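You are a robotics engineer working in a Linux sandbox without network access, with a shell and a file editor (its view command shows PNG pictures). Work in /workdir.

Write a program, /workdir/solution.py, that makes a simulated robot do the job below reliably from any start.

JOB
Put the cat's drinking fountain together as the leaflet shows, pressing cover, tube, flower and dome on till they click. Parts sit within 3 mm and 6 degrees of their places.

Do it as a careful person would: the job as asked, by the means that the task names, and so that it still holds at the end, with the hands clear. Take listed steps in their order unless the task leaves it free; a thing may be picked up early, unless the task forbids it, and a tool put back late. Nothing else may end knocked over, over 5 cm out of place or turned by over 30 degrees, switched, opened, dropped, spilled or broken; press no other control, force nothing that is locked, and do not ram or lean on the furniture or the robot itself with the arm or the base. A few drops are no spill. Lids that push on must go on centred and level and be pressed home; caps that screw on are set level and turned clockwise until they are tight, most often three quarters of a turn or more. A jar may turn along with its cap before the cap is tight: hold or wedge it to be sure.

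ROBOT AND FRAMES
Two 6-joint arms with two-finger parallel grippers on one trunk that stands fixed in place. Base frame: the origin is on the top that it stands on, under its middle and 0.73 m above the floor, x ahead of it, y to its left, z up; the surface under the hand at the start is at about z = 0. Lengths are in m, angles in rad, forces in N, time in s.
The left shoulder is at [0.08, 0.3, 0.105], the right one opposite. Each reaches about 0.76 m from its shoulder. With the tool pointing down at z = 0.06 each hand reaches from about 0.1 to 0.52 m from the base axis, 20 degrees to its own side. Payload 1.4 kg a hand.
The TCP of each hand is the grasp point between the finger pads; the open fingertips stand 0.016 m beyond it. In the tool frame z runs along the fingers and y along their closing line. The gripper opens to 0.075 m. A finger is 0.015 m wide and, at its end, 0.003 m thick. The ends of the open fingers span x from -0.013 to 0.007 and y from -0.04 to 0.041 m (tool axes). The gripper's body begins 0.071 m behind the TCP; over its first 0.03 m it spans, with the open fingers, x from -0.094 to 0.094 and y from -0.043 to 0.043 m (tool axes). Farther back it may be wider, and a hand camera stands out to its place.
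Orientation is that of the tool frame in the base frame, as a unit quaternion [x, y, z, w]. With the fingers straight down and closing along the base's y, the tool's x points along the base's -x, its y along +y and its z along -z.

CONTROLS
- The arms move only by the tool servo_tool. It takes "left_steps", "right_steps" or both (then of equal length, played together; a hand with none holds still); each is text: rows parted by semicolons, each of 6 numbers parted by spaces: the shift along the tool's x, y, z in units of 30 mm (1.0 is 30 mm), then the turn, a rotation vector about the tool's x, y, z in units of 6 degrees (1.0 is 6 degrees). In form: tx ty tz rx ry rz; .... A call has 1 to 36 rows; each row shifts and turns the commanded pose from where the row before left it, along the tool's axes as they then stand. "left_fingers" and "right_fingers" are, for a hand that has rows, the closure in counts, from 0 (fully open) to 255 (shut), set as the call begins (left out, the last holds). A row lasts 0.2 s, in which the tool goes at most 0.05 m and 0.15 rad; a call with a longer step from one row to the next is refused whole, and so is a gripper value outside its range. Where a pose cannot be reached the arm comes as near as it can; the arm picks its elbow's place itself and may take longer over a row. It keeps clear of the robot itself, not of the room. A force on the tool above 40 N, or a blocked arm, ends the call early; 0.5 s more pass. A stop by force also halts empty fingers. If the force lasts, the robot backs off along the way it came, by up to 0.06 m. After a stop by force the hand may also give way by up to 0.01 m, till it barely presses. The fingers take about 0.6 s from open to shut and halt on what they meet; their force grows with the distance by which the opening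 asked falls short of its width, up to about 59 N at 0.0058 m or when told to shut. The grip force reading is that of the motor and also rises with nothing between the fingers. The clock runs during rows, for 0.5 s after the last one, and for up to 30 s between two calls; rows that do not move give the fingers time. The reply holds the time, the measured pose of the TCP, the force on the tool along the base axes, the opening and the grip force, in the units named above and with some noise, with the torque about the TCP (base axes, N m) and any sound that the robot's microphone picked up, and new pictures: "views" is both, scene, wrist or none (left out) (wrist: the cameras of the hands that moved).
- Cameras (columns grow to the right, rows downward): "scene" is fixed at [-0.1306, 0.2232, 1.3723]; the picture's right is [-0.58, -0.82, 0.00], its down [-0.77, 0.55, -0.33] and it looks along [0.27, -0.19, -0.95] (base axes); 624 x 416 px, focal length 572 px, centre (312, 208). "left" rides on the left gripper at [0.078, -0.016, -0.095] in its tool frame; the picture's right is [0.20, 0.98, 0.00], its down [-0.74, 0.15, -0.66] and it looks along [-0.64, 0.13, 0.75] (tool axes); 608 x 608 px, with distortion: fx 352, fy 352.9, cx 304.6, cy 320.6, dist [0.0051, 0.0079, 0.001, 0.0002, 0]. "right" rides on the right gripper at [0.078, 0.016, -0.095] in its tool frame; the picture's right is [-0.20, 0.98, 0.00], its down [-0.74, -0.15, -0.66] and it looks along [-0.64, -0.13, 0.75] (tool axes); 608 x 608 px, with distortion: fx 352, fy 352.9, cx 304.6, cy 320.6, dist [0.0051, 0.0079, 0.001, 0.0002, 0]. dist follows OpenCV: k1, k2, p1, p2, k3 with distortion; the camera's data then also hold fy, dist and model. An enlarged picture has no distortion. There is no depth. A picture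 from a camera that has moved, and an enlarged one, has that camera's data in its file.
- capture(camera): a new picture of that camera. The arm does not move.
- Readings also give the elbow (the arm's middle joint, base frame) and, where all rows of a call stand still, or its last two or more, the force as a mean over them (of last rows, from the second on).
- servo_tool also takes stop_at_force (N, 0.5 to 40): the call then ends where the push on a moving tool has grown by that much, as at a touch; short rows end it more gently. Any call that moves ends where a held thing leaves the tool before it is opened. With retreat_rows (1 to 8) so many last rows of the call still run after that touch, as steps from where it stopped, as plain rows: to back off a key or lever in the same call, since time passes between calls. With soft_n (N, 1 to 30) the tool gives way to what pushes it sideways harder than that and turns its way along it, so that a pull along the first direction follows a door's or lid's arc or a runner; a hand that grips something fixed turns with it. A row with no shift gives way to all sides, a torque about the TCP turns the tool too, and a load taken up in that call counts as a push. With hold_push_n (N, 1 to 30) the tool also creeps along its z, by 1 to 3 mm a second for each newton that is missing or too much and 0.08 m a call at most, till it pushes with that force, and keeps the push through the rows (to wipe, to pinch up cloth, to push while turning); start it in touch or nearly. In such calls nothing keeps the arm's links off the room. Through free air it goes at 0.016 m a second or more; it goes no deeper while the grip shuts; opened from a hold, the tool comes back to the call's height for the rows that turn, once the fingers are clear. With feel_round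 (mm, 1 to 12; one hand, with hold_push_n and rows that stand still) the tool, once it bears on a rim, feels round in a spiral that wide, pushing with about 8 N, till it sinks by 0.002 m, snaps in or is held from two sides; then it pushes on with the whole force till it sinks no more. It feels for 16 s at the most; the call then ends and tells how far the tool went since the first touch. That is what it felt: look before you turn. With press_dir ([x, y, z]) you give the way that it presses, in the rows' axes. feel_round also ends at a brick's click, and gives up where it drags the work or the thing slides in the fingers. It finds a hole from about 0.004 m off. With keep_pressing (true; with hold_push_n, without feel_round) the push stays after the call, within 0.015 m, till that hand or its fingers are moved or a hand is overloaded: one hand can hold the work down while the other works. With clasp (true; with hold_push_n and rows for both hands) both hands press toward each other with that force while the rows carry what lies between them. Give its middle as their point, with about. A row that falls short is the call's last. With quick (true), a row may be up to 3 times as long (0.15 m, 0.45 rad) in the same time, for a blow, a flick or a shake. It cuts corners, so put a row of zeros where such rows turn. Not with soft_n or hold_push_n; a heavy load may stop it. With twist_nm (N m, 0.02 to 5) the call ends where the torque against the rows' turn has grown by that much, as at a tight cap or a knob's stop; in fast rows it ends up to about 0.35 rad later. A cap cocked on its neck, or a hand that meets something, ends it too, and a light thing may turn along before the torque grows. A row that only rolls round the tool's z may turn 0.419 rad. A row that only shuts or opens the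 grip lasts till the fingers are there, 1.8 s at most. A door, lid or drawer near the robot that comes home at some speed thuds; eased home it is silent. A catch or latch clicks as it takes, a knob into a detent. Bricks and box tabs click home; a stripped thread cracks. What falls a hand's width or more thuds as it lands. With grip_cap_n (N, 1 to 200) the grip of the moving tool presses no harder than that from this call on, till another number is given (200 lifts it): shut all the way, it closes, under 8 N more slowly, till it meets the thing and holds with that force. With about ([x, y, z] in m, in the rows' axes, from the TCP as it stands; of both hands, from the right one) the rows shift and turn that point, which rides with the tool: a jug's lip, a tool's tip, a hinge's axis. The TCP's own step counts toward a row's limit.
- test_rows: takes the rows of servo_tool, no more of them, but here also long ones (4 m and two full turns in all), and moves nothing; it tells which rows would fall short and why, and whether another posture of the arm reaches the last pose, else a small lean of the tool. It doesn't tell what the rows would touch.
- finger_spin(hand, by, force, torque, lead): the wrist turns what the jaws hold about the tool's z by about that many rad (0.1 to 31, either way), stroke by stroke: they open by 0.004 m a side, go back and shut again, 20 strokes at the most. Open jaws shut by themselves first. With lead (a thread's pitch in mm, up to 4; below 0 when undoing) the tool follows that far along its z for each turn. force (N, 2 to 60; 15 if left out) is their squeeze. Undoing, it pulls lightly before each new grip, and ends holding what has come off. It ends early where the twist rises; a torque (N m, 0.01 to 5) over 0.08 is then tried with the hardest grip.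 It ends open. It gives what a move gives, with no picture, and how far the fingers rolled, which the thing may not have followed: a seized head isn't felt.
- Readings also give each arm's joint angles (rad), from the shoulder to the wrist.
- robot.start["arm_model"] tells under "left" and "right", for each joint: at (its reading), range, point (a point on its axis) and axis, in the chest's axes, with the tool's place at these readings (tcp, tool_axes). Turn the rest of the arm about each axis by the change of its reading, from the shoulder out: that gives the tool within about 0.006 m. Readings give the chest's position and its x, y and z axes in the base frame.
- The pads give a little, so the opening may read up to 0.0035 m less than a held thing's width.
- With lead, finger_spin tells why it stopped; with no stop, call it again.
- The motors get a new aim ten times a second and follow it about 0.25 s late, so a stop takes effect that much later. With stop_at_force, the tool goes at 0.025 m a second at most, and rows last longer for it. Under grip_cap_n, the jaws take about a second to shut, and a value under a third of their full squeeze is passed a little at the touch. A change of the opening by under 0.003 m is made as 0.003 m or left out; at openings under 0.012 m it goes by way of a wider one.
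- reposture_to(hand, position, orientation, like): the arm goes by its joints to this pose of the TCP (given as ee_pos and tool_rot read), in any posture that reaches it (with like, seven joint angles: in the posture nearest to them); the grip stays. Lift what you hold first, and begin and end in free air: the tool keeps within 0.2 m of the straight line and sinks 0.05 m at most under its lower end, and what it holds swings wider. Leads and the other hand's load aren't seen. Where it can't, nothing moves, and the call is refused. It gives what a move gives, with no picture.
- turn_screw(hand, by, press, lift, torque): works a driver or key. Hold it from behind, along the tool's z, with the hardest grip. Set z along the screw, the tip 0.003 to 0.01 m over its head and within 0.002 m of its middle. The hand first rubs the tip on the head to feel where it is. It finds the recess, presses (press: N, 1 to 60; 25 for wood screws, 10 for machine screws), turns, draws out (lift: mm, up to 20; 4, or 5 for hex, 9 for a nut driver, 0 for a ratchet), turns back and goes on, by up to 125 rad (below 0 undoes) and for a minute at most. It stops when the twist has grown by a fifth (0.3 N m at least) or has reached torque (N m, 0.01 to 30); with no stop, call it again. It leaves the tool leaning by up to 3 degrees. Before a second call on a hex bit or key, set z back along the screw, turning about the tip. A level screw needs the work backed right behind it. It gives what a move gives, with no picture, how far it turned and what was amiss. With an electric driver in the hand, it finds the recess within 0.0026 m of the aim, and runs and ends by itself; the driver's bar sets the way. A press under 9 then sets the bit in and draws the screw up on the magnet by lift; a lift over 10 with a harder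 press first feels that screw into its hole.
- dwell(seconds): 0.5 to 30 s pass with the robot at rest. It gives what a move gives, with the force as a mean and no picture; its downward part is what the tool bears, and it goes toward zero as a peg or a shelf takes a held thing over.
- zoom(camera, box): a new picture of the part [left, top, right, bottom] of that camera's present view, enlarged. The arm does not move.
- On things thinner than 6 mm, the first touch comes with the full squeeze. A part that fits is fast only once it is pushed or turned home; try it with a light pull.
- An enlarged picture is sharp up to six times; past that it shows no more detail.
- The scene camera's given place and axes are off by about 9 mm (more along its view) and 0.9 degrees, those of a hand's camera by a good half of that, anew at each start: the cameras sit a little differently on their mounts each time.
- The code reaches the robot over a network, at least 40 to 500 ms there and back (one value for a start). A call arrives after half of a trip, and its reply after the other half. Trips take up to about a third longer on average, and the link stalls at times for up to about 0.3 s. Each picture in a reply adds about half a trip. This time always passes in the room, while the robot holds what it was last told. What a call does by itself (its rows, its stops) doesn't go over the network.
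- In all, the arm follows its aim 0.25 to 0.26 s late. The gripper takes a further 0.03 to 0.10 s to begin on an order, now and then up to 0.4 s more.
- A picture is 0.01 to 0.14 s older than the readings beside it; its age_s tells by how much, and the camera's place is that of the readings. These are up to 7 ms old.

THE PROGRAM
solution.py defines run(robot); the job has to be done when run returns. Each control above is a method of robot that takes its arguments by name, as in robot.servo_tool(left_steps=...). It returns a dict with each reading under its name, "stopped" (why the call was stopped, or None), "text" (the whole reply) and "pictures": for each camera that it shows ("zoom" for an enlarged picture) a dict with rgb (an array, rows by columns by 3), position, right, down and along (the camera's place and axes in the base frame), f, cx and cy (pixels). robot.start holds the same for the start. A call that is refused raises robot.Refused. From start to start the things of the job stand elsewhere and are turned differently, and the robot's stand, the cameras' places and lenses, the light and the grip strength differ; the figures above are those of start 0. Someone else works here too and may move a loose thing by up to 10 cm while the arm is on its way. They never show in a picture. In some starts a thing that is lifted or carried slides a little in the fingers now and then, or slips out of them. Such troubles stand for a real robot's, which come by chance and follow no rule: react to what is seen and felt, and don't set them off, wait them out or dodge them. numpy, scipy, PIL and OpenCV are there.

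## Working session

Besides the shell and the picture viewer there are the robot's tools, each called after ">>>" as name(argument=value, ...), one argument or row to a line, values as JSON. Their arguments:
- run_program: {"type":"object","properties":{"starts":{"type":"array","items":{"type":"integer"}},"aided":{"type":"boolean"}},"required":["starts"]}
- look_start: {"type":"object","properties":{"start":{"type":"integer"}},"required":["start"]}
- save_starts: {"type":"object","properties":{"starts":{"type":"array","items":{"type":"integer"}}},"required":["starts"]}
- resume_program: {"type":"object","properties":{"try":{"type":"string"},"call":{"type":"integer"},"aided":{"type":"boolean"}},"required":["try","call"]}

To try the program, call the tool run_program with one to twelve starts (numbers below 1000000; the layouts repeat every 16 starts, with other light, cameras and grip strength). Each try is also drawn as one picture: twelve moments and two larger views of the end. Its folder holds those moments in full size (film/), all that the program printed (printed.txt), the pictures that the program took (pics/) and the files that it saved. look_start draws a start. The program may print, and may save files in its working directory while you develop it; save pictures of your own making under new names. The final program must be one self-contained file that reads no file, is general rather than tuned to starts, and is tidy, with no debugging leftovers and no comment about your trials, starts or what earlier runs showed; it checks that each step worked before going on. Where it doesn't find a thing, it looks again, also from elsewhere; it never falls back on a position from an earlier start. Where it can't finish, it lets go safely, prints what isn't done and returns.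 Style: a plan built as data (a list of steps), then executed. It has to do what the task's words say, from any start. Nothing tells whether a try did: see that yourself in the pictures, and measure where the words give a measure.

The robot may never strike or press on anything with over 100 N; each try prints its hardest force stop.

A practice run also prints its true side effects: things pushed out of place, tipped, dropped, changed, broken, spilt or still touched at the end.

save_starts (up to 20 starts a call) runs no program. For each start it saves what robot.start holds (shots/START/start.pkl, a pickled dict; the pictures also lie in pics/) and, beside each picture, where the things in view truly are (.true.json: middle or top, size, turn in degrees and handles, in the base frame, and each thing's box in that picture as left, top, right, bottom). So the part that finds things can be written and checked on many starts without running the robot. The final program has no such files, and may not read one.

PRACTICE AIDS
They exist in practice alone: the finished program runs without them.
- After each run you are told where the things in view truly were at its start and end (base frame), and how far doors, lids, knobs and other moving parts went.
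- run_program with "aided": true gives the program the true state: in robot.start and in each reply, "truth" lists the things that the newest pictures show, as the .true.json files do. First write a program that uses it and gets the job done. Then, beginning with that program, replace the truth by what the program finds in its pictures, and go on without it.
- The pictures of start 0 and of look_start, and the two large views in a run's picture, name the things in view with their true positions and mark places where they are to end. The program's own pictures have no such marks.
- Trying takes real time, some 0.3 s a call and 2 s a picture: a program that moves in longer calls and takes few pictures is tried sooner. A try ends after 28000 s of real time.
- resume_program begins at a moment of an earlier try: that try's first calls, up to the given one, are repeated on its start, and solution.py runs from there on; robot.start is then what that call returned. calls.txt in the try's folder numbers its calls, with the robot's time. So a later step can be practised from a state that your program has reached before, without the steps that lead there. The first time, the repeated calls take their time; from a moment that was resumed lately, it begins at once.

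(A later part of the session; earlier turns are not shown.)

>>> run_program(
  starts=[172,173,174,175,176,177,178,179,180,181,182,183],
  aided=true,
)

```text
start 172: the program crashed; ended at 0 s after 0 calls; force stops 0; side effects: none; picture: runs/044_start172/film.png
truly, at the start (base frame, m): cordless pump middle [0.181, 0.048, 0.024], turned -53.0 degrees; impeller middle [0.108, 0.162, 0.012], turned -45.0 degrees; foam ring middle [0.196, -0.137, 0.019], turned 9.0 degrees; filter dish middle [0.5, 0.186, 0.021], turned -172.0 degrees; carbon filter middle [0.243, 0.307, 0.019], turned 90.0 degrees; carbon filter middle [0.243, -0.337, 0.019], turned -90.0 degrees; drinking plate middle [0.4, -0.225, 0.021], turned -90.0 degrees; impeller cover middle [0.187, -0.028, 0.021], turned -168.0 degrees; riser tube middle [0.21, -0.223, 0.017], turned -60.0 degrees; flower spout middle [0.305, 0.195, 0.022], turned -111.0 degrees; flower dome middle [0.093, -0.107, 0.009], turned -24.0 degrees; fountain leaflet middle [0.633, -0.16, 0.133], turned -90.0 degrees; fountain basin middle [0.375, -0.015, 0.047], turned -90.0 degrees; drying board middle [0.33, -0.015, 0.012], turned -90.0 degrees; linen napkin middle [0.568, -0.602, 0.131], its own corners [[0.735, -0.441, 0.132], [0.431, -0.437, 0.134], [0.413, -0.744, 0.131], [0.718, -0.749, 0.131]], 100% lying open
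truly, at the end (base frame, m): cordless pump middle [0.181, 0.048, 0.024], turned -53.0 degrees; impeller middle [0.108, 0.162, 0.012], turned -45.0 degrees; foam ring middle [0.196, -0.137, 0.019], turned 9.0 degrees; filter dish middle [0.5, 0.186, 0.021], turned -172.0 degrees; carbon filter middle [0.243, 0.307, 0.019], turned 90.0 degrees; carbon filter middle [0.243, -0.337, 0.019], turned -90.0 degrees; drinking plate middle [0.4, -0.225, 0.021], turned -90.0 degrees; impeller cover middle [0.187, -0.028, 0.021], turned -168.0 degrees; riser tube middle [0.21, -0.223, 0.017], turned -60.0 degrees; flower spout middle [0.305, 0.195, 0.022], turned -111.0 degrees; flower dome middle [0.093, -0.107, 0.009], turned -24.0 degrees; fountain leaflet middle [0.633, -0.16, 0.133], turned -90.0 degrees; fountain basin middle [0.375, -0.015, 0.047], turned -90.0 degrees; drying board middle [0.33, -0.015, 0.012], turned -90.0 degrees; linen napkin middle [0.568, -0.602, 0.131], its own corners [[0.735, -0.441, 0.132], [0.431, -0.437, 0.134], [0.413, -0.744, 0.131], [0.718, -0.749, 0.131]], 100% lying open
Traceback (most recent call last):
  File "solution.py", line 2721, in run
    robot=Rec(robot); w=Builder(robot); cap(8000); print('PLAN',s,_os.getcwd(),DROPS[s]); want={x.strip('*'):x.endswith('*') for x in DROPS[s].split()}
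                                        ^^^
NameError: name 'cap' is not defined. Did you mean: 'map'?

start 173: the program crashed; ended at 0 s after 0 calls; force stops 0; side effects: none; picture: runs/044_start173/film.png
truly, at the start (base frame, m): cordless pump middle [0.177, -0.084, 0.024], turned -174.0 degrees; impeller middle [0.204, 0.073, 0.021], turned 167.0 degrees; foam ring middle [0.182, -0.169, 0.019], turned -9.0 degrees; filter dish middle [0.446, 0.218, 0.022], turned -7.0 degrees; carbon filter middle [0.257, 0.267, 0.019], turned -10.0 degrees; carbon filter middle [0.243, -0.337, 0.019], turned -90.0 degrees; drinking plate middle [0.4, -0.225, 0.021], turned -90.0 degrees; impeller cover middle [0.108, 0.194, 0.012], turned -30.0 degrees; riser tube middle [0.262, -0.193, 0.017], turned -9.0 degrees; flower spout middle [0.266, 0.133, 0.022], turned 94.0 degrees; flower dome middle [0.2, -0.251, 0.018], turned -118.0 degrees; fountain leaflet middle [0.605, -0.138, 0.133], turned -89.0 degrees; fountain basin middle [0.375, -0.015, 0.047], turned -90.0 degrees; drying board middle [0.33, -0.015, 0.012], turned -90.0 degrees; linen napkin middle [0.568, -0.602, 0.131], its own corners [[0.735, -0.441, 0.132], [0.431, -0.437, 0.134], [0.413, -0.744, 0.131], [0.718, -0.749, 0.131]], 100% lying open
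truly, at the end (base frame, m): cordless pump middle [0.177, -0.084, 0.024], turned -174.0 degrees; impeller middle [0.204, 0.073, 0.021], turned 167.0 degrees; foam ring middle [0.182, -0.169, 0.019], turned -9.0 degrees; filter dish middle [0.446, 0.218, 0.022], turned -7.0 degrees; carbon filter middle [0.257, 0.267, 0.019], turned -10.0 degrees; carbon filter middle [0.243, -0.337, 0.019], turned -90.0 degrees; drinking plate middle [0.4, -0.225, 0.021], turned -90.0 degrees; impeller cover middle [0.108, 0.194, 0.012], turned -30.0 degrees; riser tube middle [0.262, -0.193, 0.017], turned -9.0 degrees; flower spout middle [0.266, 0.133, 0.022], turned 94.0 degrees; flower dome middle [0.2, -0.251, 0.018], turned -118.0 degrees; fountain leaflet middle [0.605, -0.138, 0.133], turned -89.0 degrees; fountain basin middle [0.375, -0.015, 0.047], turned -90.0 degrees; drying board middle [0.33, -0.015, 0.012], turned -90.0 degrees; linen napkin middle [0.568, -0.602, 0.131], its own corners [[0.735, -0.441, 0.132], [0.431, -0.437, 0.134], [0.413, -0.744, 0.131], [0.718, -0.749, 0.131]], 100% lying open
Traceback (most recent call last):
  File "solution.py", line 2721, in run
    robot=Rec(robot); w=Builder(robot); cap(8000); print('PLAN',s,_os.getcwd(),DROPS[s]); want={x.strip('*'):x.endswith('*') for x in DROPS[s].split()}
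                                        ^^^
NameError: name 'cap' is not defined. Did you mean: 'map'?

start 174: the program crashed; ended at 0 s after 0 calls; force stops 0; side effects: none; picture: runs/044_start174/film.png
truly, at the start (base frame, m): cordless pump middle [0.144, -0.173, 0.015], turned 8.0 degrees; impeller middle [0.205, 0.078, 0.021], turned -46.0 degrees; foam ring middle [0.141, -0.109, 0.014], turned 7.0 degrees; filter dish middle [0.459, 0.188, 0.022], turned 179.0 degrees; carbon filter middle [0.243, 0.307, 0.019], turned 90.0 degrees; carbon filter middle [0.202, -0.344, 0.019], turned -13.0 degrees; drinking plate middle [0.365, -0.236, 0.021], turned 175.0 degrees; impeller cover middle [0.183, -0.001, 0.021], turned -179.0 degrees; riser tube middle [0.193, -0.052, 0.017], turned -67.0 degrees; flower dome middle [0.214, -0.182, 0.018], turned 49.0 degrees; fountain leaflet middle [0.616, -0.181, 0.133], turned -87.0 degrees; fountain basin middle [0.375, -0.015, 0.047], turned -90.0 degrees; drying board middle [0.33, -0.015, 0.012], turned -90.0 degrees; linen napkin middle [0.568, -0.602, 0.131], its own corners [[0.735, -0.441, 0.132], [0.431, -0.437, 0.134], [0.413, -0.744, 0.131], [0.718, -0.749, 0.131]], 100% lying open
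truly, at the end (base frame, m): cordless pump middle [0.144, -0.173, 0.015], turned 8.0 degrees; impeller middle [0.205, 0.078, 0.021], turned -46.0 degrees; foam ring middle [0.141, -0.109, 0.014], turned 7.0 degrees; filter dish middle [0.459, 0.188, 0.022], turned 179.0 degrees; carbon filter middle [0.243, 0.307, 0.019], turned 90.0 degrees; carbon filter middle [0.202, -0.344, 0.019], turned -13.0 degrees; drinking plate middle [0.365, -0.236, 0.021], turned 175.0 degrees; impeller cover middle [0.183, -0.001, 0.021], turned -179.0 degrees; riser tube middle [0.193, -0.052, 0.017], turned -67.0 degrees; flower dome middle [0.214, -0.182, 0.018], turned 49.0 degrees; fountain leaflet middle [0.616, -0.181, 0.133], turned -87.0 degrees; fountain basin middle [0.375, -0.015, 0.047], turned -90.0 degrees; drying board middle [0.33, -0.015, 0.012], turned -90.0 degrees; linen napkin middle [0.568, -0.602, 0.131], its own corners [[0.735, -0.441, 0.132], [0.431, -0.437, 0.134], [0.413, -0.744, 0.131], [0.718, -0.749, 0.131]], 100% lying open
Traceback (most recent call last):
  File "solution.py", line 2721, in run
    robot=Rec(robot); w=Builder(robot); cap(8000); print('PLAN',s,_os.getcwd(),DROPS[s]); want={x.strip('*'):x.endswith('*') for x in DROPS[s].split()}
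                                        ^^^
NameError: name 'cap' is not defined. Did you mean: 'map'?

start 175: the program crashed; ended at 0 s after 0 calls; force stops 0; side effects: none; picture: runs/044_start175/film.png
truly, at the start (base frame, m): cordless pump middle [0.155, -0.029, 0.021], turned -163.0 degrees; foam ring middle [0.097, 0.144, 0.01], turned 147.0 degrees; filter dish middle [0.471, 0.294, 0.022], turned 36.0 degrees; carbon filter middle [0.243, 0.357, 0.019], turned 90.0 degrees; carbon filter middle [0.243, -0.287, 0.019], turned -90.0 degrees; drinking plate middle [0.4, -0.175, 0.021], turned -90.0 degrees; impeller cover middle [0.167, -0.183, 0.021], turned -82.0 degrees; riser tube middle [0.127, -0.119, 0.008], turned 126.0 degrees; flower spout middle [0.287, 0.236, 0.022], turned -164.0 degrees; flower dome middle [0.265, -0.201, 0.018], turned 148.0 degrees; fountain basin middle [0.375, 0.035, 0.047], turned -90.0 degrees; fountain leaflet middle [0.632, -0.134, 0.133], turned -93.0 degrees; drying board middle [0.33, 0.035, 0.012], turned -90.0 degrees; linen napkin middle [0.568, -0.552, 0.131], its own corners [[0.735, -0.391, 0.132], [0.431, -0.387, 0.134], [0.413, -0.694, 0.131], [0.718, -0.699, 0.131]], 100% lying open
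truly, at the end (base frame, m): cordless pump middle [0.155, -0.029, 0.021], turned -163.0 degrees; foam ring middle [0.097, 0.144, 0.01], turned 147.0 degrees; filter dish middle [0.471, 0.294, 0.022], turned 36.0 degrees; carbon filter middle [0.243, 0.357, 0.019], turned 90.0 degrees; carbon filter middle [0.243, -0.287, 0.019], turned -90.0 degrees; drinking plate middle [0.4, -0.175, 0.021], turned -90.0 degrees; impeller cover middle [0.167, -0.183, 0.021], turned -82.0 degrees; riser tube middle [0.127, -0.119, 0.008], turned 126.0 degrees; flower spout middle [0.287, 0.236, 0.022], turned -164.0 degrees; flower dome middle [0.265, -0.201, 0.018], turned 148.0 degrees; fountain basin middle [0.375, 0.035, 0.047], turned -90.0 degrees; fountain leaflet middle [0.632, -0.134, 0.133], turned -93.0 degrees; drying board middle [0.33, 0.035, 0.012], turned -90.0 degrees; linen napkin middle [0.568, -0.552, 0.131], its own corners [[0.735, -0.391, 0.132], [0.431, -0.387, 0.134], [0.413, -0.694, 0.131], [0.718, -0.699, 0.131]], 100% lying open
Traceback (most recent call last):
  File "solution.py", line 2721, in run
    robot=Rec(robot); w=Builder(robot); cap(8000); print('PLAN',s,_os.getcwd(),DROPS[s]); want={x.strip('*'):x.endswith('*') for x in DROPS[s].split()}
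                                        ^^^
NameError: name 'cap' is not defined. Did you mean: 'map'?

start 176: the program crashed; ended at 0 s after 0 calls; force stops 0; side effects: none; picture: runs/044_start176/film.png
truly, at the start (base frame, m): cordless pump middle [0.155, -0.083, 0.021], turned 130.0 degrees; impeller middle [0.284, -0.184, 0.021], turned -172.0 degrees; foam ring middle [0.152, -0.219, 0.016], turned 16.0 degrees; filter dish middle [0.441, 0.268, 0.022], turned 129.0 degrees; carbon filter middle [0.225, 0.333, 0.019], turned 41.0 degrees; carbon filter middle [0.234, -0.354, 0.019], turned -23.0 degrees; drinking plate middle [0.4, -0.225, 0.021], turned -90.0 degrees; impeller cover middle [0.191, -0.017, 0.021], turned -180.0 degrees; riser tube middle [0.23, -0.238, 0.017], turned 67.0 degrees; flower spout middle [0.181, 0.186, 0.022], turned 64.0 degrees; flower dome middle [0.226, -0.157, 0.018], turned 7.0 degrees; fountain leaflet middle [0.615, -0.164, 0.133], turned -91.0 degrees; fountain basin middle [0.375, -0.015, 0.047], turned -90.0 degrees; drying board middle [0.33, -0.015, 0.012], turned -90.0 degrees; linen napkin middle [0.568, -0.602, 0.131], its own corners [[0.735, -0.441, 0.132], [0.431, -0.437, 0.134], [0.413, -0.744, 0.131], [0.718, -0.749, 0.131]], 100% lying open
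truly, at the end (base frame, m): cordless pump middle [0.155, -0.083, 0.021], turned 130.0 degrees; impeller middle [0.284, -0.184, 0.021], turned -172.0 degrees; foam ring middle [0.152, -0.219, 0.016], turned 16.0 degrees; filter dish middle [0.441, 0.268, 0.022], turned 129.0 degrees; carbon filter middle [0.225, 0.333, 0.019], turned 41.0 degrees; carbon filter middle [0.234, -0.354, 0.019], turned -23.0 degrees; drinking plate middle [0.4, -0.225, 0.021], turned -90.0 degrees; impeller cover middle [0.191, -0.017, 0.021], turned -180.0 degrees; riser tube middle [0.23, -0.238, 0.017], turned 67.0 degrees; flower spout middle [0.181, 0.186, 0.022], turned 64.0 degrees; flower dome middle [0.226, -0.157, 0.018], turned 7.0 degrees; fountain leaflet middle [0.615, -0.164, 0.133], turned -91.0 degrees; fountain basin middle [0.375, -0.015, 0.047], turned -90.0 degrees; drying board middle [0.33, -0.015, 0.012], turned -90.0 degrees; linen napkin middle [0.568, -0.602, 0.131], its own corners [[0.735, -0.441, 0.132], [0.431, -0.437, 0.134], [0.413, -0.744, 0.131], [0.718, -0.749, 0.131]], 100% lying open
Traceback (most recent call last):
  File "solution.py", line 2721, in run
    robot=Rec(robot); w=Builder(robot); cap(8000); print('PLAN',s,_os.getcwd(),DROPS[s]); want={x.strip('*'):x.endswith('*') for x in DROPS[s].split()}
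                                        ^^^
NameError: name 'cap' is not defined. Did you mean: 'map'?

start 177: the program crashed; ended at 0 s after 0 calls; force stops 0; side effects: none; picture: runs/044_start177/film.png
truly, at the start (base frame, m): cordless pump middle [0.263, 0.215, 0.024], turned 132.0 degrees; foam ring middle [0.106, -0.119, 0.01], turned 18.0 degrees; filter dish middle [0.449, 0.222, 0.022], turned -22.0 degrees; carbon filter middle [0.243, 0.307, 0.019], turned 90.0 degrees; carbon filter middle [0.243, -0.337, 0.019], turned -90.0 degrees; drinking plate middle [0.4, -0.225, 0.021], turned -90.0 degrees; impeller cover middle [0.154, -0.246, 0.018], turned 13.0 degrees; riser tube middle [0.129, 0.225, 0.008], turned -100.0 degrees; flower spout middle [0.094, 0.08, 0.013], turned 105.0 degrees; flower dome middle [0.275, -0.22, 0.018], turned 74.0 degrees; fountain leaflet middle [0.632, -0.186, 0.133], turned -91.0 degrees; fountain basin middle [0.375, -0.015, 0.047], turned -90.0 degrees; drying board middle [0.33, -0.015, 0.012], turned -90.0 degrees; linen napkin middle [0.568, -0.602, 0.131], its own corners [[0.735, -0.441, 0.132], [0.431, -0.437, 0.134], [0.413, -0.744, 0.131], [0.718, -0.749, 0.131]], 100% lying open; hub leaflet middle [0.61, -0.309, -0.207], turned -180.0 degrees; badge stand leaflet middle [0.175, -0.309, -0.207], turned -180.0 degrees
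truly, at the end (base frame, m): cordless pump middle [0.263, 0.215, 0.024], turned 132.0 degrees; foam ring middle [0.106, -0.119, 0.01], turned 18.0 degrees; filter dish middle [0.449, 0.222, 0.022], turned -22.0 degrees; carbon filter middle [0.243, 0.307, 0.019], turned 90.0 degrees; carbon filter middle [0.243, -0.337, 0.019], turned -90.0 degrees; drinking plate middle [0.4, -0.225, 0.021], turned -90.0 degrees; impeller cover middle [0.154, -0.246, 0.018], turned 13.0 degrees; riser tube middle [0.129, 0.225, 0.008], turned -100.0 degrees; flower spout middle [0.094, 0.08, 0.013], turned 105.0 degrees; flower dome middle [0.275, -0.22, 0.018], turned 74.0 degrees; fountain leaflet middle [0.632, -0.186, 0.133], turned -91.0 degrees; fountain basin middle [0.375, -0.015, 0.047], turned -90.0 degrees; drying board middle [0.33, -0.015, 0.012], turned -90.0 degrees; linen napkin middle [0.568, -0.602, 0.131], its own corners [[0.735, -0.441, 0.132], [0.431, -0.437, 0.134], [0.413, -0.744, 0.131], [0.718, -0.749, 0.131]], 100% lying open; hub leaflet middle [0.61, -0.309, -0.207], turned -180.0 degrees; badge stand leaflet middle [0.175, -0.309, -0.207], turned -180.0 degrees
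Traceback (most recent call last):
  File "solution.py", line 2721, in run
    robot=Rec(robot); w=Builder(robot); cap(8000); print('PLAN',s,_os.getcwd(),DROPS[s]); want={x.strip('*'):x.endswith('*') for x in DROPS[s].split()}
                                        ^^^
NameError: name 'cap' is not defined. Did you mean: 'map'?

start 178: the program crashed; ended at 0 s after 0 calls; force stops 0; side effects: none; picture: runs/044_start178/film.png
truly, at the start (base frame, m): cordless pump middle [0.034, 0.127, 0.015], turned 12.0 degrees; impeller middle [0.255, 0.052, 0.021], turned -116.0 degrees; foam ring middle [0.222, -0.15, 0.019], turned -90.0 degrees; filter dish middle [0.456, 0.25, 0.022], turned -49.0 degrees; carbon filter middle [0.205, 0.331, 0.019], turned 77.0 degrees; carbon filter middle [0.202, -0.358, 0.019], turned -30.0 degrees; drinking plate middle [0.4, -0.225, 0.021], turned -90.0 degrees; impeller cover middle [0.222, -0.015, 0.021], turned -90.0 degrees; riser tube middle [0.142, -0.179, 0.008], turned -162.0 degrees; flower spout middle [0.124, 0.075, 0.013], turned 28.0 degrees; flower dome middle [0.336, -0.383, 0.018], turned 122.0 degrees; fountain leaflet middle [0.639, -0.169, 0.133], turned -92.0 degrees; fountain basin middle [0.375, -0.015, 0.047], turned -90.0 degrees; drying board middle [0.33, -0.015, 0.012], turned -90.0 degrees; linen napkin middle [0.568, -0.602, 0.131], its own corners [[0.735, -0.441, 0.132], [0.431, -0.437, 0.134], [0.413, -0.744, 0.131], [0.718, -0.749, 0.131]], 100% lying open
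truly, at the end (base frame, m): cordless pump middle [0.034, 0.127, 0.015], turned 12.0 degrees; impeller middle [0.255, 0.052, 0.021], turned -116.0 degrees; foam ring middle [0.222, -0.15, 0.019], turned -90.0 degrees; filter dish middle [0.456, 0.25, 0.022], turned -49.0 degrees; carbon filter middle [0.205, 0.331, 0.019], turned 77.0 degrees; carbon filter middle [0.202, -0.358, 0.019], turned -30.0 degrees; drinking plate middle [0.4, -0.225, 0.021], turned -90.0 degrees; impeller cover middle [0.222, -0.015, 0.021], turned -90.0 degrees; riser tube middle [0.142, -0.179, 0.008], turned -162.0 degrees; flower spout middle [0.124, 0.075, 0.013], turned 28.0 degrees; flower dome middle [0.336, -0.383, 0.018], turned 122.0 degrees; fountain leaflet middle [0.639, -0.169, 0.133], turned -92.0 degrees; fountain basin middle [0.375, -0.015, 0.047], turned -90.0 degrees; drying board middle [0.33, -0.015, 0.012], turned -90.0 degrees; linen napkin middle [0.568, -0.602, 0.131], its own corners [[0.735, -0.441, 0.132], [0.431, -0.437, 0.134], [0.413, -0.744, 0.131], [0.718, -0.749, 0.131]], 100% lying open
Traceback (most recent call last):
  File "solution.py", line 2721, in run
    robot=Rec(robot); w=Builder(robot); cap(8000); print('PLAN',s,_os.getcwd(),DROPS[s]); want={x.strip('*'):x.endswith('*') for x in DROPS[s].split()}
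                                        ^^^
NameError: name 'cap' is not defined. Did you mean: 'map'?

start 179: the program crashed; ended at 0 s after 0 calls; force stops 0; side effects: none; picture: runs/044_start179/film.png
truly, at the start (base frame, m): cordless pump middle [0.075, 0.171, 0.015], turned 47.0 degrees; impeller middle [0.125, 0.062, 0.012], turned 122.0 degrees; foam ring middle [0.24, -0.167, 0.019], turned -74.0 degrees; filter dish middle [0.479, 0.226, 0.022], turned 22.0 degrees; carbon filter middle [0.285, 0.296, 0.019], turned 89.0 degrees; carbon filter middle [0.202, -0.323, 0.019], turned 75.0 degrees; drinking plate middle [0.4, -0.225, 0.021], turned -90.0 degrees; riser tube middle [0.304, -0.349, 0.017], turned 25.0 degrees; flower spout middle [0.231, 0.136, 0.022], turned 72.0 degrees; flower dome middle [0.169, -0.193, 0.018], turned -71.0 degrees; fountain leaflet middle [0.638, -0.129, 0.133], turned -99.0 degrees; fountain basin middle [0.375, -0.015, 0.047], turned -90.0 degrees; drying board middle [0.33, -0.015, 0.012], turned -90.0 degrees; linen napkin middle [0.568, -0.602, 0.131], its own corners [[0.735, -0.441, 0.132], [0.431, -0.437, 0.134], [0.413, -0.744, 0.131], [0.718, -0.749, 0.131]], 100% lying open; hub leaflet middle [0.61, -0.309, -0.207], turned 180.0 degrees; badge stand leaflet middle [0.175, -0.309, -0.207], turned 180.0 degrees
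truly, at the end (base frame, m): cordless pump middle [0.075, 0.171, 0.015], turned 47.0 degrees; impeller middle [0.125, 0.062, 0.012], turned 122.0 degrees; foam ring middle [0.24, -0.167, 0.019], turned -74.0 degrees; filter dish middle [0.479, 0.226, 0.022], turned 22.0 degrees; carbon filter middle [0.285, 0.296, 0.019], turned 89.0 degrees; carbon filter middle [0.202, -0.323, 0.019], turned 75.0 degrees; drinking plate middle [0.4, -0.225, 0.021], turned -90.0 degrees; riser tube middle [0.304, -0.349, 0.017], turned 25.0 degrees; flower spout middle [0.231, 0.136, 0.022], turned 72.0 degrees; flower dome middle [0.169, -0.193, 0.018], turned -71.0 degrees; fountain leaflet middle [0.638, -0.129, 0.133], turned -99.0 degrees; fountain basin middle [0.375, -0.015, 0.047], turned -90.0 degrees; drying board middle [0.33, -0.015, 0.012], turned -90.0 degrees; linen napkin middle [0.568, -0.602, 0.131], its own corners [[0.735, -0.441, 0.132], [0.431, -0.437, 0.134], [0.413, -0.744, 0.131], [0.718, -0.749, 0.131]], 100% lying open; hub leaflet middle [0.61, -0.309, -0.207], turned 180.0 degrees; badge stand leaflet middle [0.175, -0.309, -0.207], turned 180.0 degrees
Traceback (most recent call last):
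  File "solution.py", line 2721, in run
    robot=Rec(robot); w=Builder(robot); cap(8000); print('PLAN',s,_os.getcwd(),DROPS[s]); want={x.strip('*'):x.endswith('*') for x in DROPS[s].split()}
                                        ^^^
NameError: name 'cap' is not defined. Did you mean: 'map'?

start 180: the program crashed; ended at 0 s after 0 calls; force stops 0; side effects: none; picture: runs/044_start180/film.png
truly, at the start (base frame, m): cordless pump middle [0.13, 0.177, 0.015], turned 135.0 degrees; impeller middle [0.285, -0.209, 0.021], turned -90.0 degrees; foam ring middle [0.189, -0.13, 0.019], turned 20.0 degrees; filter dish middle [0.398, 0.19, 0.022], turned -90.0 degrees; carbon filter middle [0.211, 0.322, 0.019], turned -76.0 degrees; carbon filter middle [0.194, -0.334, 0.019], turned -83.0 degrees; drinking plate middle [0.4, -0.225, 0.021], turned -90.0 degrees; impeller cover middle [0.168, -0.043, 0.021], turned 111.0 degrees; riser tube middle [0.271, 0.11, 0.017], turned -1.0 degrees; flower spout middle [0.242, 0.192, 0.022], turned -156.0 degrees; flower dome middle [0.175, -0.215, 0.018], turned -93.0 degrees; fountain leaflet middle [0.642, -0.152, 0.133], turned -82.0 degrees; fountain basin middle [0.375, -0.015, 0.047], turned -90.0 degrees; drying board middle [0.33, -0.015, 0.012], turned -90.0 degrees; linen napkin middle [0.568, -0.602, 0.131], its own corners [[0.735, -0.441, 0.132], [0.431, -0.437, 0.134], [0.413, -0.744, 0.131], [0.718, -0.749, 0.131]], 100% lying open
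truly, at the end (base frame, m): cordless pump middle [0.13, 0.177, 0.015], turned 135.0 degrees; impeller middle [0.285, -0.209, 0.021], turned -90.0 degrees; foam ring middle [0.189, -0.13, 0.019], turned 20.0 degrees; filter dish middle [0.398, 0.19, 0.022], turned -90.0 degrees; carbon filter middle [0.211, 0.322, 0.019], turned -76.0 degrees; carbon filter middle [0.194, -0.334, 0.019], turned -83.0 degrees; drinking plate middle [0.4, -0.225, 0.021], turned -90.0 degrees; impeller cover middle [0.168, -0.043, 0.021], turned 111.0 degrees; riser tube middle [0.271, 0.11, 0.017], turned -1.0 degrees; flower spout middle [0.242, 0.192, 0.022], turned -156.0 degrees; flower dome middle [0.175, -0.215, 0.018], turned -93.0 degrees; fountain leaflet middle [0.642, -0.152, 0.133], turned -82.0 degrees; fountain basin middle [0.375, -0.015, 0.047], turned -90.0 degrees; drying board middle [0.33, -0.015, 0.012], turned -90.0 degrees; linen napkin middle [0.568, -0.602, 0.131], its own corners [[0.735, -0.441, 0.132], [0.431, -0.437, 0.134], [0.413, -0.744, 0.131], [0.718, -0.749, 0.131]], 100% lying open
Traceback (most recent call last):
  File "solution.py", line 2721, in run
    robot=Rec(robot); w=Builder(robot); cap(8000); print('PLAN',s,_os.getcwd(),DROPS[s]); want={x.strip('*'):x.endswith('*') for x in DROPS[s].split()}
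                                        ^^^
NameError: name 'cap' is not defined. Did you mean: 'map'?

start 181: the program crashed; ended at 0 s after 0 calls; force stops 0; side effects: none; picture: runs/044_start181/film.png
truly, at the start (base frame, m): cordless pump middle [0.167, 0.097, 0.024], turned 14.0 degrees; impeller middle [0.283, -0.151, 0.021], turned 81.0 degrees; foam ring middle [0.178, -0.138, 0.019], turned -99.0 degrees; filter dish middle [0.422, 0.281, 0.022], turned -80.0 degrees; carbon filter middle [0.243, 0.307, 0.019], turned 90.0 degrees; carbon filter middle [0.2, -0.337, 0.019], turned -178.0 degrees; drinking plate middle [0.4, -0.225, 0.021], turned -90.0 degrees; impeller cover middle [0.174, -0.061, 0.021], turned 106.0 degrees; flower spout middle [0.18, 0.208, 0.022], turned 165.0 degrees; flower dome middle [0.249, -0.025, 0.018], turned 167.0 degrees; fountain leaflet middle [0.64, -0.133, 0.133], turned -86.0 degrees; fountain basin middle [0.375, -0.015, 0.047], turned -90.0 degrees; drying board middle [0.33, -0.015, 0.012], turned -90.0 degrees; linen napkin middle [0.568, -0.602, 0.131], its own corners [[0.735, -0.441, 0.132], [0.431, -0.437, 0.134], [0.413, -0.744, 0.131], [0.718, -0.749, 0.131]], 100% lying open
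truly, at the end (base frame, m): cordless pump middle [0.167, 0.097, 0.024], turned 14.0 degrees; impeller middle [0.283, -0.151, 0.021], turned 81.0 degrees; foam ring middle [0.178, -0.138, 0.019], turned -99.0 degrees; filter dish middle [0.422, 0.281, 0.022], turned -80.0 degrees; carbon filter middle [0.243, 0.307, 0.019], turned 90.0 degrees; carbon filter middle [0.2, -0.337, 0.019], turned -178.0 degrees; drinking plate middle [0.4, -0.225, 0.021], turned -90.0 degrees; impeller cover middle [0.174, -0.061, 0.021], turned 106.0 degrees; flower spout middle [0.18, 0.208, 0.022], turned 165.0 degrees; flower dome middle [0.249, -0.025, 0.018], turned 167.0 degrees; fountain leaflet middle [0.64, -0.133, 0.133], turned -86.0 degrees; fountain basin middle [0.375, -0.015, 0.047], turned -90.0 degrees; drying board middle [0.33, -0.015, 0.012], turned -90.0 degrees; linen napkin middle [0.568, -0.602, 0.131], its own corners [[0.735, -0.441, 0.132], [0.431, -0.437, 0.134], [0.413, -0.744, 0.131], [0.718, -0.749, 0.131]], 100% lying open
Traceback (most recent call last):
  File "solution.py", line 2721, in run
    robot=Rec(robot); w=Builder(robot); cap(8000); print('PLAN',s,_os.getcwd(),DROPS[s]); want={x.strip('*'):x.endswith('*') for x in DROPS[s].split()}
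                                        ^^^
NameError: name 'cap' is not defined. Did you mean: 'map'?

start 182: the program crashed; ended at 0 s after 0 calls; force stops 0; side effects: none; picture: runs/044_start182/film.png
truly, at the start (base frame, m): cordless pump middle [0.153, -0.022, 0.02], turned 66.0 degrees; impeller middle [0.042, 0.138, 0.012], turned -162.0 degrees; foam ring middle [0.222, -0.15, 0.019], turned -90.0 degrees; filter dish middle [0.447, 0.188, 0.022], turned -11.0 degrees; carbon filter middle [0.243, 0.307, 0.019], turned 90.0 degrees; carbon filter middle [0.219, -0.336, 0.019], turned -55.0 degrees; drinking plate middle [0.4, -0.225, 0.021], turned -90.0 degrees; impeller cover middle [0.138, -0.107, 0.012], turned 131.0 degrees; riser tube middle [0.304, 0.111, 0.017], turned 7.0 degrees; flower dome middle [0.171, -0.234, 0.018], turned -120.0 degrees; fountain leaflet middle [0.648, -0.155, 0.133], turned -91.0 degrees; fountain basin middle [0.375, -0.015, 0.047], turned -90.0 degrees; drying board middle [0.33, -0.015, 0.012], turned -90.0 degrees; linen napkin middle [0.568, -0.602, 0.131], its own corners [[0.735, -0.441, 0.132], [0.431, -0.437, 0.134], [0.413, -0.744, 0.131], [0.718, -0.749, 0.131]], 100% lying open
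truly, at the end (base frame, m): cordless pump middle [0.153, -0.022, 0.02], turned 66.0 degrees; impeller middle [0.042, 0.138, 0.012], turned -162.0 degrees; foam ring middle [0.222, -0.15, 0.019], turned -90.0 degrees; filter dish middle [0.447, 0.188, 0.022], turned -11.0 degrees; carbon filter middle [0.243, 0.307, 0.019], turned 90.0 degrees; carbon filter middle [0.219, -0.336, 0.019], turned -55.0 degrees; drinking plate middle [0.4, -0.225, 0.021], turned -90.0 degrees; impeller cover middle [0.138, -0.107, 0.012], turned 131.0 degrees; riser tube middle [0.304, 0.111, 0.017], turned 7.0 degrees; flower dome middle [0.171, -0.234, 0.018], turned -120.0 degrees; fountain leaflet middle [0.648, -0.155, 0.133], turned -91.0 degrees; fountain basin middle [0.375, -0.015, 0.047], turned -90.0 degrees; drying board middle [0.33, -0.015, 0.012], turned -90.0 degrees; linen napkin middle [0.568, -0.602, 0.131], its own corners [[0.735, -0.441, 0.132], [0.431, -0.437, 0.134], [0.413, -0.744, 0.131], [0.718, -0.749, 0.131]], 100% lying open
Traceback (most recent call last):
  File "solution.py", line 2721, in run
    robot=Rec(robot); w=Builder(robot); cap(8000); print('PLAN',s,_os.getcwd(),DROPS[s]); want={x.strip('*'):x.endswith('*') for x in DROPS[s].split()}
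                                        ^^^
NameError: name 'cap' is not defined. Did you mean: 'map'?

start 183: the program crashed; ended at 0 s after 0 calls; force stops 0; side effects: none; picture: runs/044_start183/film.png
truly, at the start (base frame, m): cordless pump middle [0.222, 0.11, 0.024], turned -90.0 degrees; impeller middle [0.113, 0.12, 0.012], turned 50.0 degrees; foam ring middle [0.21, -0.201, 0.019], turned 113.0 degrees; filter dish middle [0.466, 0.216, 0.022], turned -25.0 degrees; carbon filter middle [0.216, 0.31, 0.019], turned 101.0 degrees; carbon filter middle [0.207, -0.328, 0.019], turned 61.0 degrees; drinking plate middle [0.4, -0.225, 0.021], turned -90.0 degrees; impeller cover middle [0.071, -0.083, 0.012], turned 69.0 degrees; riser tube middle [0.251, -0.078, 0.017], turned -65.0 degrees; flower spout middle [0.156, 0.202, 0.019], turned -161.0 degrees; flower dome middle [0.367, -0.363, 0.018], turned -180.0 degrees; fountain leaflet middle [0.63, -0.128, 0.133], turned -89.0 degrees; fountain basin middle [0.375, -0.015, 0.047], turned -90.0 degrees; drying board middle [0.33, -0.015, 0.012], turned -90.0 degrees; linen napkin middle [0.568, -0.602, 0.131], its own corners [[0.735, -0.441, 0.132], [0.431, -0.437, 0.134], [0.413, -0.744, 0.131], [0.718, -0.749, 0.131]], 100% lying open
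truly, at the end (base frame, m): cordless pump middle [0.222, 0.11, 0.024], turned -90.0 degrees; impeller middle [0.113, 0.12, 0.012], turned 50.0 degrees; foam ring middle [0.21, -0.201, 0.019], turned 113.0 degrees; filter dish middle [0.466, 0.216, 0.022], turned -25.0 degrees; carbon filter middle [0.216, 0.31, 0.019], turned 101.0 degrees; carbon filter middle [0.207, -0.328, 0.019], turned 61.0 degrees; drinking plate middle [0.4, -0.225, 0.021], turned -90.0 degrees; impeller cover middle [0.071, -0.083, 0.012], turned 69.0 degrees; riser tube middle [0.251, -0.078, 0.017], turned -65.0 degrees; flower spout middle [0.156, 0.202, 0.019], turned -161.0 degrees; flower dome middle [0.367, -0.363, 0.018], turned -180.0 degrees; fountain leaflet middle [0.63, -0.128, 0.133], turned -89.0 degrees; fountain basin middle [0.375, -0.015, 0.047], turned -90.0 degrees; drying board middle [0.33, -0.015, 0.012], turned -90.0 degrees; linen napkin middle [0.568, -0.602, 0.131], its own corners [[0.735, -0.441, 0.132], [0.431, -0.437, 0.134], [0.413, -0.744, 0.131], [0.718, -0.749, 0.131]], 100% lying open
Traceback (most recent call last):
  File "solution.py", line 2721, in run
    robot=Rec(robot); w=Builder(robot); cap(8000); print('PLAN',s,_os.getcwd(),DROPS[s]); want={x.strip('*'):x.endswith('*') for x in DROPS[s].split()}
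                                        ^^^
NameError: name 'cap' is not defined. Did you mean: 'map'?
```

```bash
cd /workdir && cp final_A.py solution.py && wc -l solution.py && cat dev/x8.py && echo ------- && cat dev/x7.py && echo ------ && cat dev/rec.py && cat build.sh
```

```text
2524 solution.py
DROPS={172:'pump* impeller* cover* foam* tube*',173:'pump* impeller* cover* foam* tube*',174:'pump* impeller* cover* foam* tube*',175:'pump impeller* cover* foam* tube*',
 176:'pump* cover* foam* tube dish*',177:'pump cover tube dish* first* second* plate*',178:'pump cover tube dish* first second* plate*',179:'pump cover tube dish first* plate flower* dome*',
 180:'pump cover tube dish second* plate* flower dome*',181:'pump impeller* cover tube dish* first* plate*',182:'pump cover tube plate* flower* dome*',183:'pump cover* foam* tube plate* flower* dome*'}
def run(robot):
    global ATTEMPTS
    ATTEMPTS=4
    m=re.search(r'start(\d+)',_os.getcwd()); rng=np.random.default_rng()
    s=int(m[1]) if m and int(m[1]) in DROPS else int(rng.choice(list(DROPS)))
    robot=Rec(robot); w=Builder(robot); cap(8000); print('PLAN',s,_os.getcwd(),DROPS[s]); want={x.strip('*'):x.endswith('*') for x in DROPS[s].split()}
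    state_={'r':None}; _follow=Arm.follow; _arrive=Fitting.arrive; done=set(); out=[]
    def follow(self,postures):
        if state_['r'] is None or not self.held or len(postures)<5: return _follow(self,postures)
        r,state_['r']=state_['r'],None; postures=np.array(postures)
        mids=np.array([carry(T@self.grip,Z*self.held.shape.height/2) for T in self.true.pose(postures)])
        d=np.linalg.norm((mids-w.room.basin.middle)[:,:2],axis=1); k=max(int(np.argmax(d<max(r,d.min()+.002)))-1,1)
        _follow(self,postures[:k]); rows,poses=self.rows([*postures[k:k+2]],.04); self.aim=poses[-1]
        rep=robot.servo_tool(**self.steps(rows),**{self.name+'_fingers':int(np.clip(255*(1-self.hold.opening(7)/FULL_GAP),0,255))})
        for a in self,self.other: a.read(rep)
        NOTE('DROP',self.held.kind,mids[k+1]-w.room.basin.pose[:3,3]); e=self.slipped(); self.set_fingers(0); raise e
    def arrive(self):
        n=self.step.part.split()[0]
        if want.get(n) and n not in done:
            done.add(n); state_['r']=rng.uniform(*{'dish':(.03,.15),'plate':(.03,.15),'first':(.045,.11),'second':(.045,.11)}.get(n,(.02,.085)))
        return _arrive(self)
    Arm.follow=follow; Fitting.arrive=arrive
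    def find_top(self,stand,probe): t=self.room[stand.part]; self.seek(t); t.top_known=True
    Builder.find_top=find_top
    try:
        w.survey(); NOTE('STEP survey',usage()); checkpoint(w,'survey')
        _tour=Scout.tour; tours=[0]
        def tour(self):
            tours[0]+=1
            if tours[0]>1: raise Mishap('no more tours')
            return _tour(self)
        Scout.tour=tour
        for step in PLAN:
            n=step.part.split()[0]
            if n not in want: continue
            if n=='flower': step=replace(step,click=False)
            tours[0]=1 if want[n] else 0
            ok=w.build(step); NOTE('STEP',step.part,ok,usage()); tr(w.room[step.part].kind); checkpoint(w,step.part)
            out.append(n+'*'*want[n]+('' if ok else ' FAIL'))
            if not ok:
                if step.part not in('impeller','foam ring','first filter','second filter'): break
                w.finish()
    except SystemExit: print('TIME UP'); out.append('TIME')
    except Exception: print(_tb.format_exc()); out.append('EXC')
    _bi.print('ENDED',s,out,usage())
-------
def cap(seconds):
    _send=Arm.send
    def send(self,*a,**k):
        if _time.time()-REC.t0>seconds: raise SystemExit
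        return _send(self,*a,**k)
    Arm.send=send
def run(robot):
    global ATTEMPTS
    ATTEMPTS=5
    robot=Rec(robot); w=Builder(robot); T=lambda n: robot.truth[n,0]; cap(10000)
    _g=Builder.gauge
    def gauge(self,step):
        h=_g(self,step); up=T('riser tube')['tilt']<90
        print('GAUGE %.2f up %s'%(h,up),T('riser tube')['centre'],T('flower spout')['centre'],T('flower spout')['tilt'])
        return h
    Builder.gauge=gauge
    out=[]
    try:
        w.survey(); NOTE('STEP survey',usage())
        for t in w.room.things.values(): print('  ',t.kind,'missing' if t.pose is None else _true(t,t.pose))
        checkpoint(w,'survey')
        for step in PLAN:
            ok=w.build(step); NOTE('STEP',step.part,ok,usage()); tr(w.room[step.part].kind); checkpoint(w,step.part)
            if not ok:
                out.append(step.part)
                if step.part not in('impeller','foam ring','first filter','second filter','flower'): break
                w.finish()
        w.finish()
    except SystemExit: print('TIME UP'); out.append('TIME')
    except Exception: print(_tb.format_exc()); out.append('EXC')
    _bi.print('ENDED',step.part,out,usage())
------


import pickle as _pickle, time as _time, os as _os
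np.set_printoptions(precision=1,suppress=True,linewidth=170)
_U=np.array([MM,MM,MM,DEG,DEG,DEG])
_NAMES={'fountain basin':'basin','cordless pump':'pump','impeller':'impeller','impeller cover':'cover','foam ring':'foam ring','riser tube':'tube','filter dish':'dish','carbon filter':'filter','drinking plate':'plate','flower spout':'flower','flower dome':'dome'}
import resource as _res, traceback as _tb
cv2.setNumThreads(1)
class Rec:
    def __init__(s,robot):
        s.robot=robot; s.start=robot.start; s.Refused=robot.Refused; s.file=open('log.pks','wb'); s.last=robot.start; s.truth={}; s.n=0; s.t=0; globals()['REC']=s; s.t0=_time.time(); s.put('start',{},robot.start)
    def put(s,name,kw,r):
        r=dict(r)
        if r.get('pictures'): r['pictures']={k:{**p,'rgb':cv2.imencode('.jpg',np.asarray(p['rgb'],np.uint8),[cv2.IMWRITE_JPEG_QUALITY,93,cv2.IMWRITE_JPEG_SAMPLING_FACTOR,cv2.IMWRITE_JPEG_SAMPLING_FACTOR_444])[1]} for k,p in r['pictures'].items()}
        _pickle.dump((s.n,name,kw,r),s.file); s.file.flush()
    def __getattr__(s,name):
        if name.startswith('__'): raise AttributeError(name)
        def call(**kw):
            r=getattr(s.robot,name)(**kw); s.n+=1; s.put(name,kw,r); s.t=r.get('time',s.t); s.last=r if 'left_ee_pos' in r else getattr(s,'last',0)
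            for t in r.get('truth') or []: s.truth[t['name'],t['centre'][1]>0 if t['name']=='carbon filter' else 0]=t
            if r.get('stopped') or r.get('heard'): NOTE('  !!',r.get('stopped'),r.get('heard'))
            return r
        return call
    def save(s): pass
import builtins as _bi
_OUT=[]
def print(*a,**k):
    if not _OUT: _OUT.append(open('notes.txt','w') if 'REC' in globals() else None)
    _bi.print(*a,**{**k,'file':_OUT[0],'flush':True})
def _draw(v,items,others=()):
    a=np.clip(v.rgb*(150/max(40,np.percentile(v.rgb,85))),0,255).astype(np.uint8)
    for k,(sh,T) in enumerate(items):
        pts,tan=v.visible_edges(sh,T,[it for j,it in enumerate(items) if j!=k]+list(others))
        if not len(pts): continue
        o,d,_,_=edge_terms(v,pts,tan,T)
        for u,dd in zip(v.project(carry(T,pts)),d): cv2.circle(a,tuple((u*16).astype(int)),20,(0,255,0) if dd<1.2 else (255,0,0),-1,cv2.LINE_AA,4)
    return a
_N=[0]
def _shot(tag,v,items,others=()):
    _N[0]+=1; cv2.imwrite('d%03d_%s.jpg'%(_N[0],tag.replace(' ','_')),_draw(v,items,others)[...,::-1]); return _N[0]
def _true(thing,pose):
    ts=[t for t in REC.truth.values() if _NAMES.get(t['name'])==thing.kind]
    if not ts: return ''
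    m=carry(pose,Z*thing.shape.height/2); t=min(ts,key=lambda t:np.linalg.norm(m-t['centre']))
    return 'err%s tilt %.1f/%d'%((m-t['centre'])/MM,angle(pose[:3,2],Z)/DEG,t['tilt'])
def NOTE(tag,*a):
    out=[]
    if len(a)>2 and isinstance(a[0],Thing):
        thing,fit,views=a[:3]; a=a[3:]; out+=[thing.kind]
        if fit: out+=['sup %.2f n%d'%(fit.support,fit.count),_true(thing,fit.pose),'pic',*[_shot(tag+'_'+thing.kind,v,[(thing.shape,fit.pose)]) for v in views]]
    for x in a:
        if isinstance(x,np.ndarray) and x.shape==(6,): x=x/_U
        elif isinstance(x,np.ndarray) and x.shape==(3,): x=x/MM
        elif isinstance(x,float): x=round(x,4)
        out.append(x)
    print('#%d t%.0f'%(REC.n,REC.t),tag,*out,flush=True)
def checkpoint(w,name):
    st=dict(n=REC.n,truth=REC.truth,things={k:(t.pose,t.fitted) for k,t in w.room.things.items()},board=w.room.board.pose,start=REC.start,
        arms=[dict(true=vars(a.true),held=[k for k,t in w.room.things.items() if t is a.held],hold=a.hold and vars(a.hold),**{k:getattr(a,k) for k in ('mount_error','finger_mount','grip','aim','reading','posture','gap')}) for a in w.arms])
    _pickle.dump(st,open('cp_%s.pkl'%name.replace(' ','_'),'wb'))
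    print('CHECKPOINT',name,'call',REC.n)
def restore(cls,robot,path):
    st=_pickle.load(open(path,'rb')); robot.start=st['start']; robot.n=st['n']; robot.truth=st['truth']; w=cls(robot); w.room.board.pose=st['board']
    for k,(p,f) in st['things'].items(): w.room[k].pose=p; w.room[k].fitted=f
    for a,d in zip(w.arms,st['arms']):
        d=dict(d); a.true=Linkage.__new__(Linkage); vars(a.true).update(d.pop('true')); h=d.pop('held'); a.held=w.room[h[0]] if h else None; h=d.pop('hold'); a.hold=next((x for st_ in PLAN for x in (st_.hold,*st_.spares) if vars(x)==h),None); vars(a).update(d)
    return w
def SHOT(tag,v,items,others,s1,n1,s2,n2,*a): NOTE(tag,v.arm.name[0],'pic',_shot(tag,v,items,others),'%.2f/%d %.2f/%d'%(s1,n1,s2,n2),*a)
def state(a,tag=''): r=REC.last; NOTE('  state',tag,'aim-read',between(a.reading,a.aim),'F',np.array(r.get(a.name+'_mean force',r[a.name+'_contact_force'])).tolist(),'gap',a.gap,r['stopped'],[l for l in r['text'].split('\n') if not l.startswith(('left_','right_','chest','time')) and 'joints allow' not in l and l.strip()])
def tr(kind): print('   truth',[(t['centre'],t['tilt']) for t in REC.truth.values() if _NAMES.get(t['name'])==kind])
def resume(robot,path,n=None):
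    now=robot.start; robot=Rec(robot); w=restore(Builder,robot,'/workdir/runs/'+path+'.pkl')
    if n:
        robot.n=n
        for a in w.arms: a.read(now); a.aim=a.reading
    return robot,w
def tryit(f,*a):
    for k in range(3):
        try: return f(*a)
        except Mishap as e: NOTE('MISHAP',str(e))
    raise Exception('gave up')
def snap(a,pts,tag='snap'): v=a.look(pts); print('pic',_shot(tag,v,[])); return v

def usage(): return 'real %.0f cpu %.0f rss %.0f'%(_time.time()-REC.t0,_time.process_time(),_res.getrusage(0).ru_maxrss/1e3)
def go(w,first,last=99):
    for step in PLAN[first:last]:
        ok=w.build(step); NOTE('STEP',step.part,ok,usage()); tr(w.room[step.part].kind); checkpoint(w,step.part)
        if not ok: break
    w.finish(); _bi.print('ENDED',step.part,ok,usage())
def full(robot,last=99):
    robot=Rec(robot); w=Builder(robot)
    try:
        w.survey(); NOTE('STEP survey',usage())
        for t in w.room.things.values(): print('  ',t.kind,'missing' if t.pose is None else _true(t,t.pose))
        checkpoint(w,'survey'); go(w,0,last)
    except Exception: print(_tb.format_exc()); raise
#!/bin/bash
# build.sh [extra files...] : concatenates src into dev/lib.py and solution.py
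cd /workdir; cat src/*.py > dev/lib.py; cat src/*.py "$@" > solution.py
```

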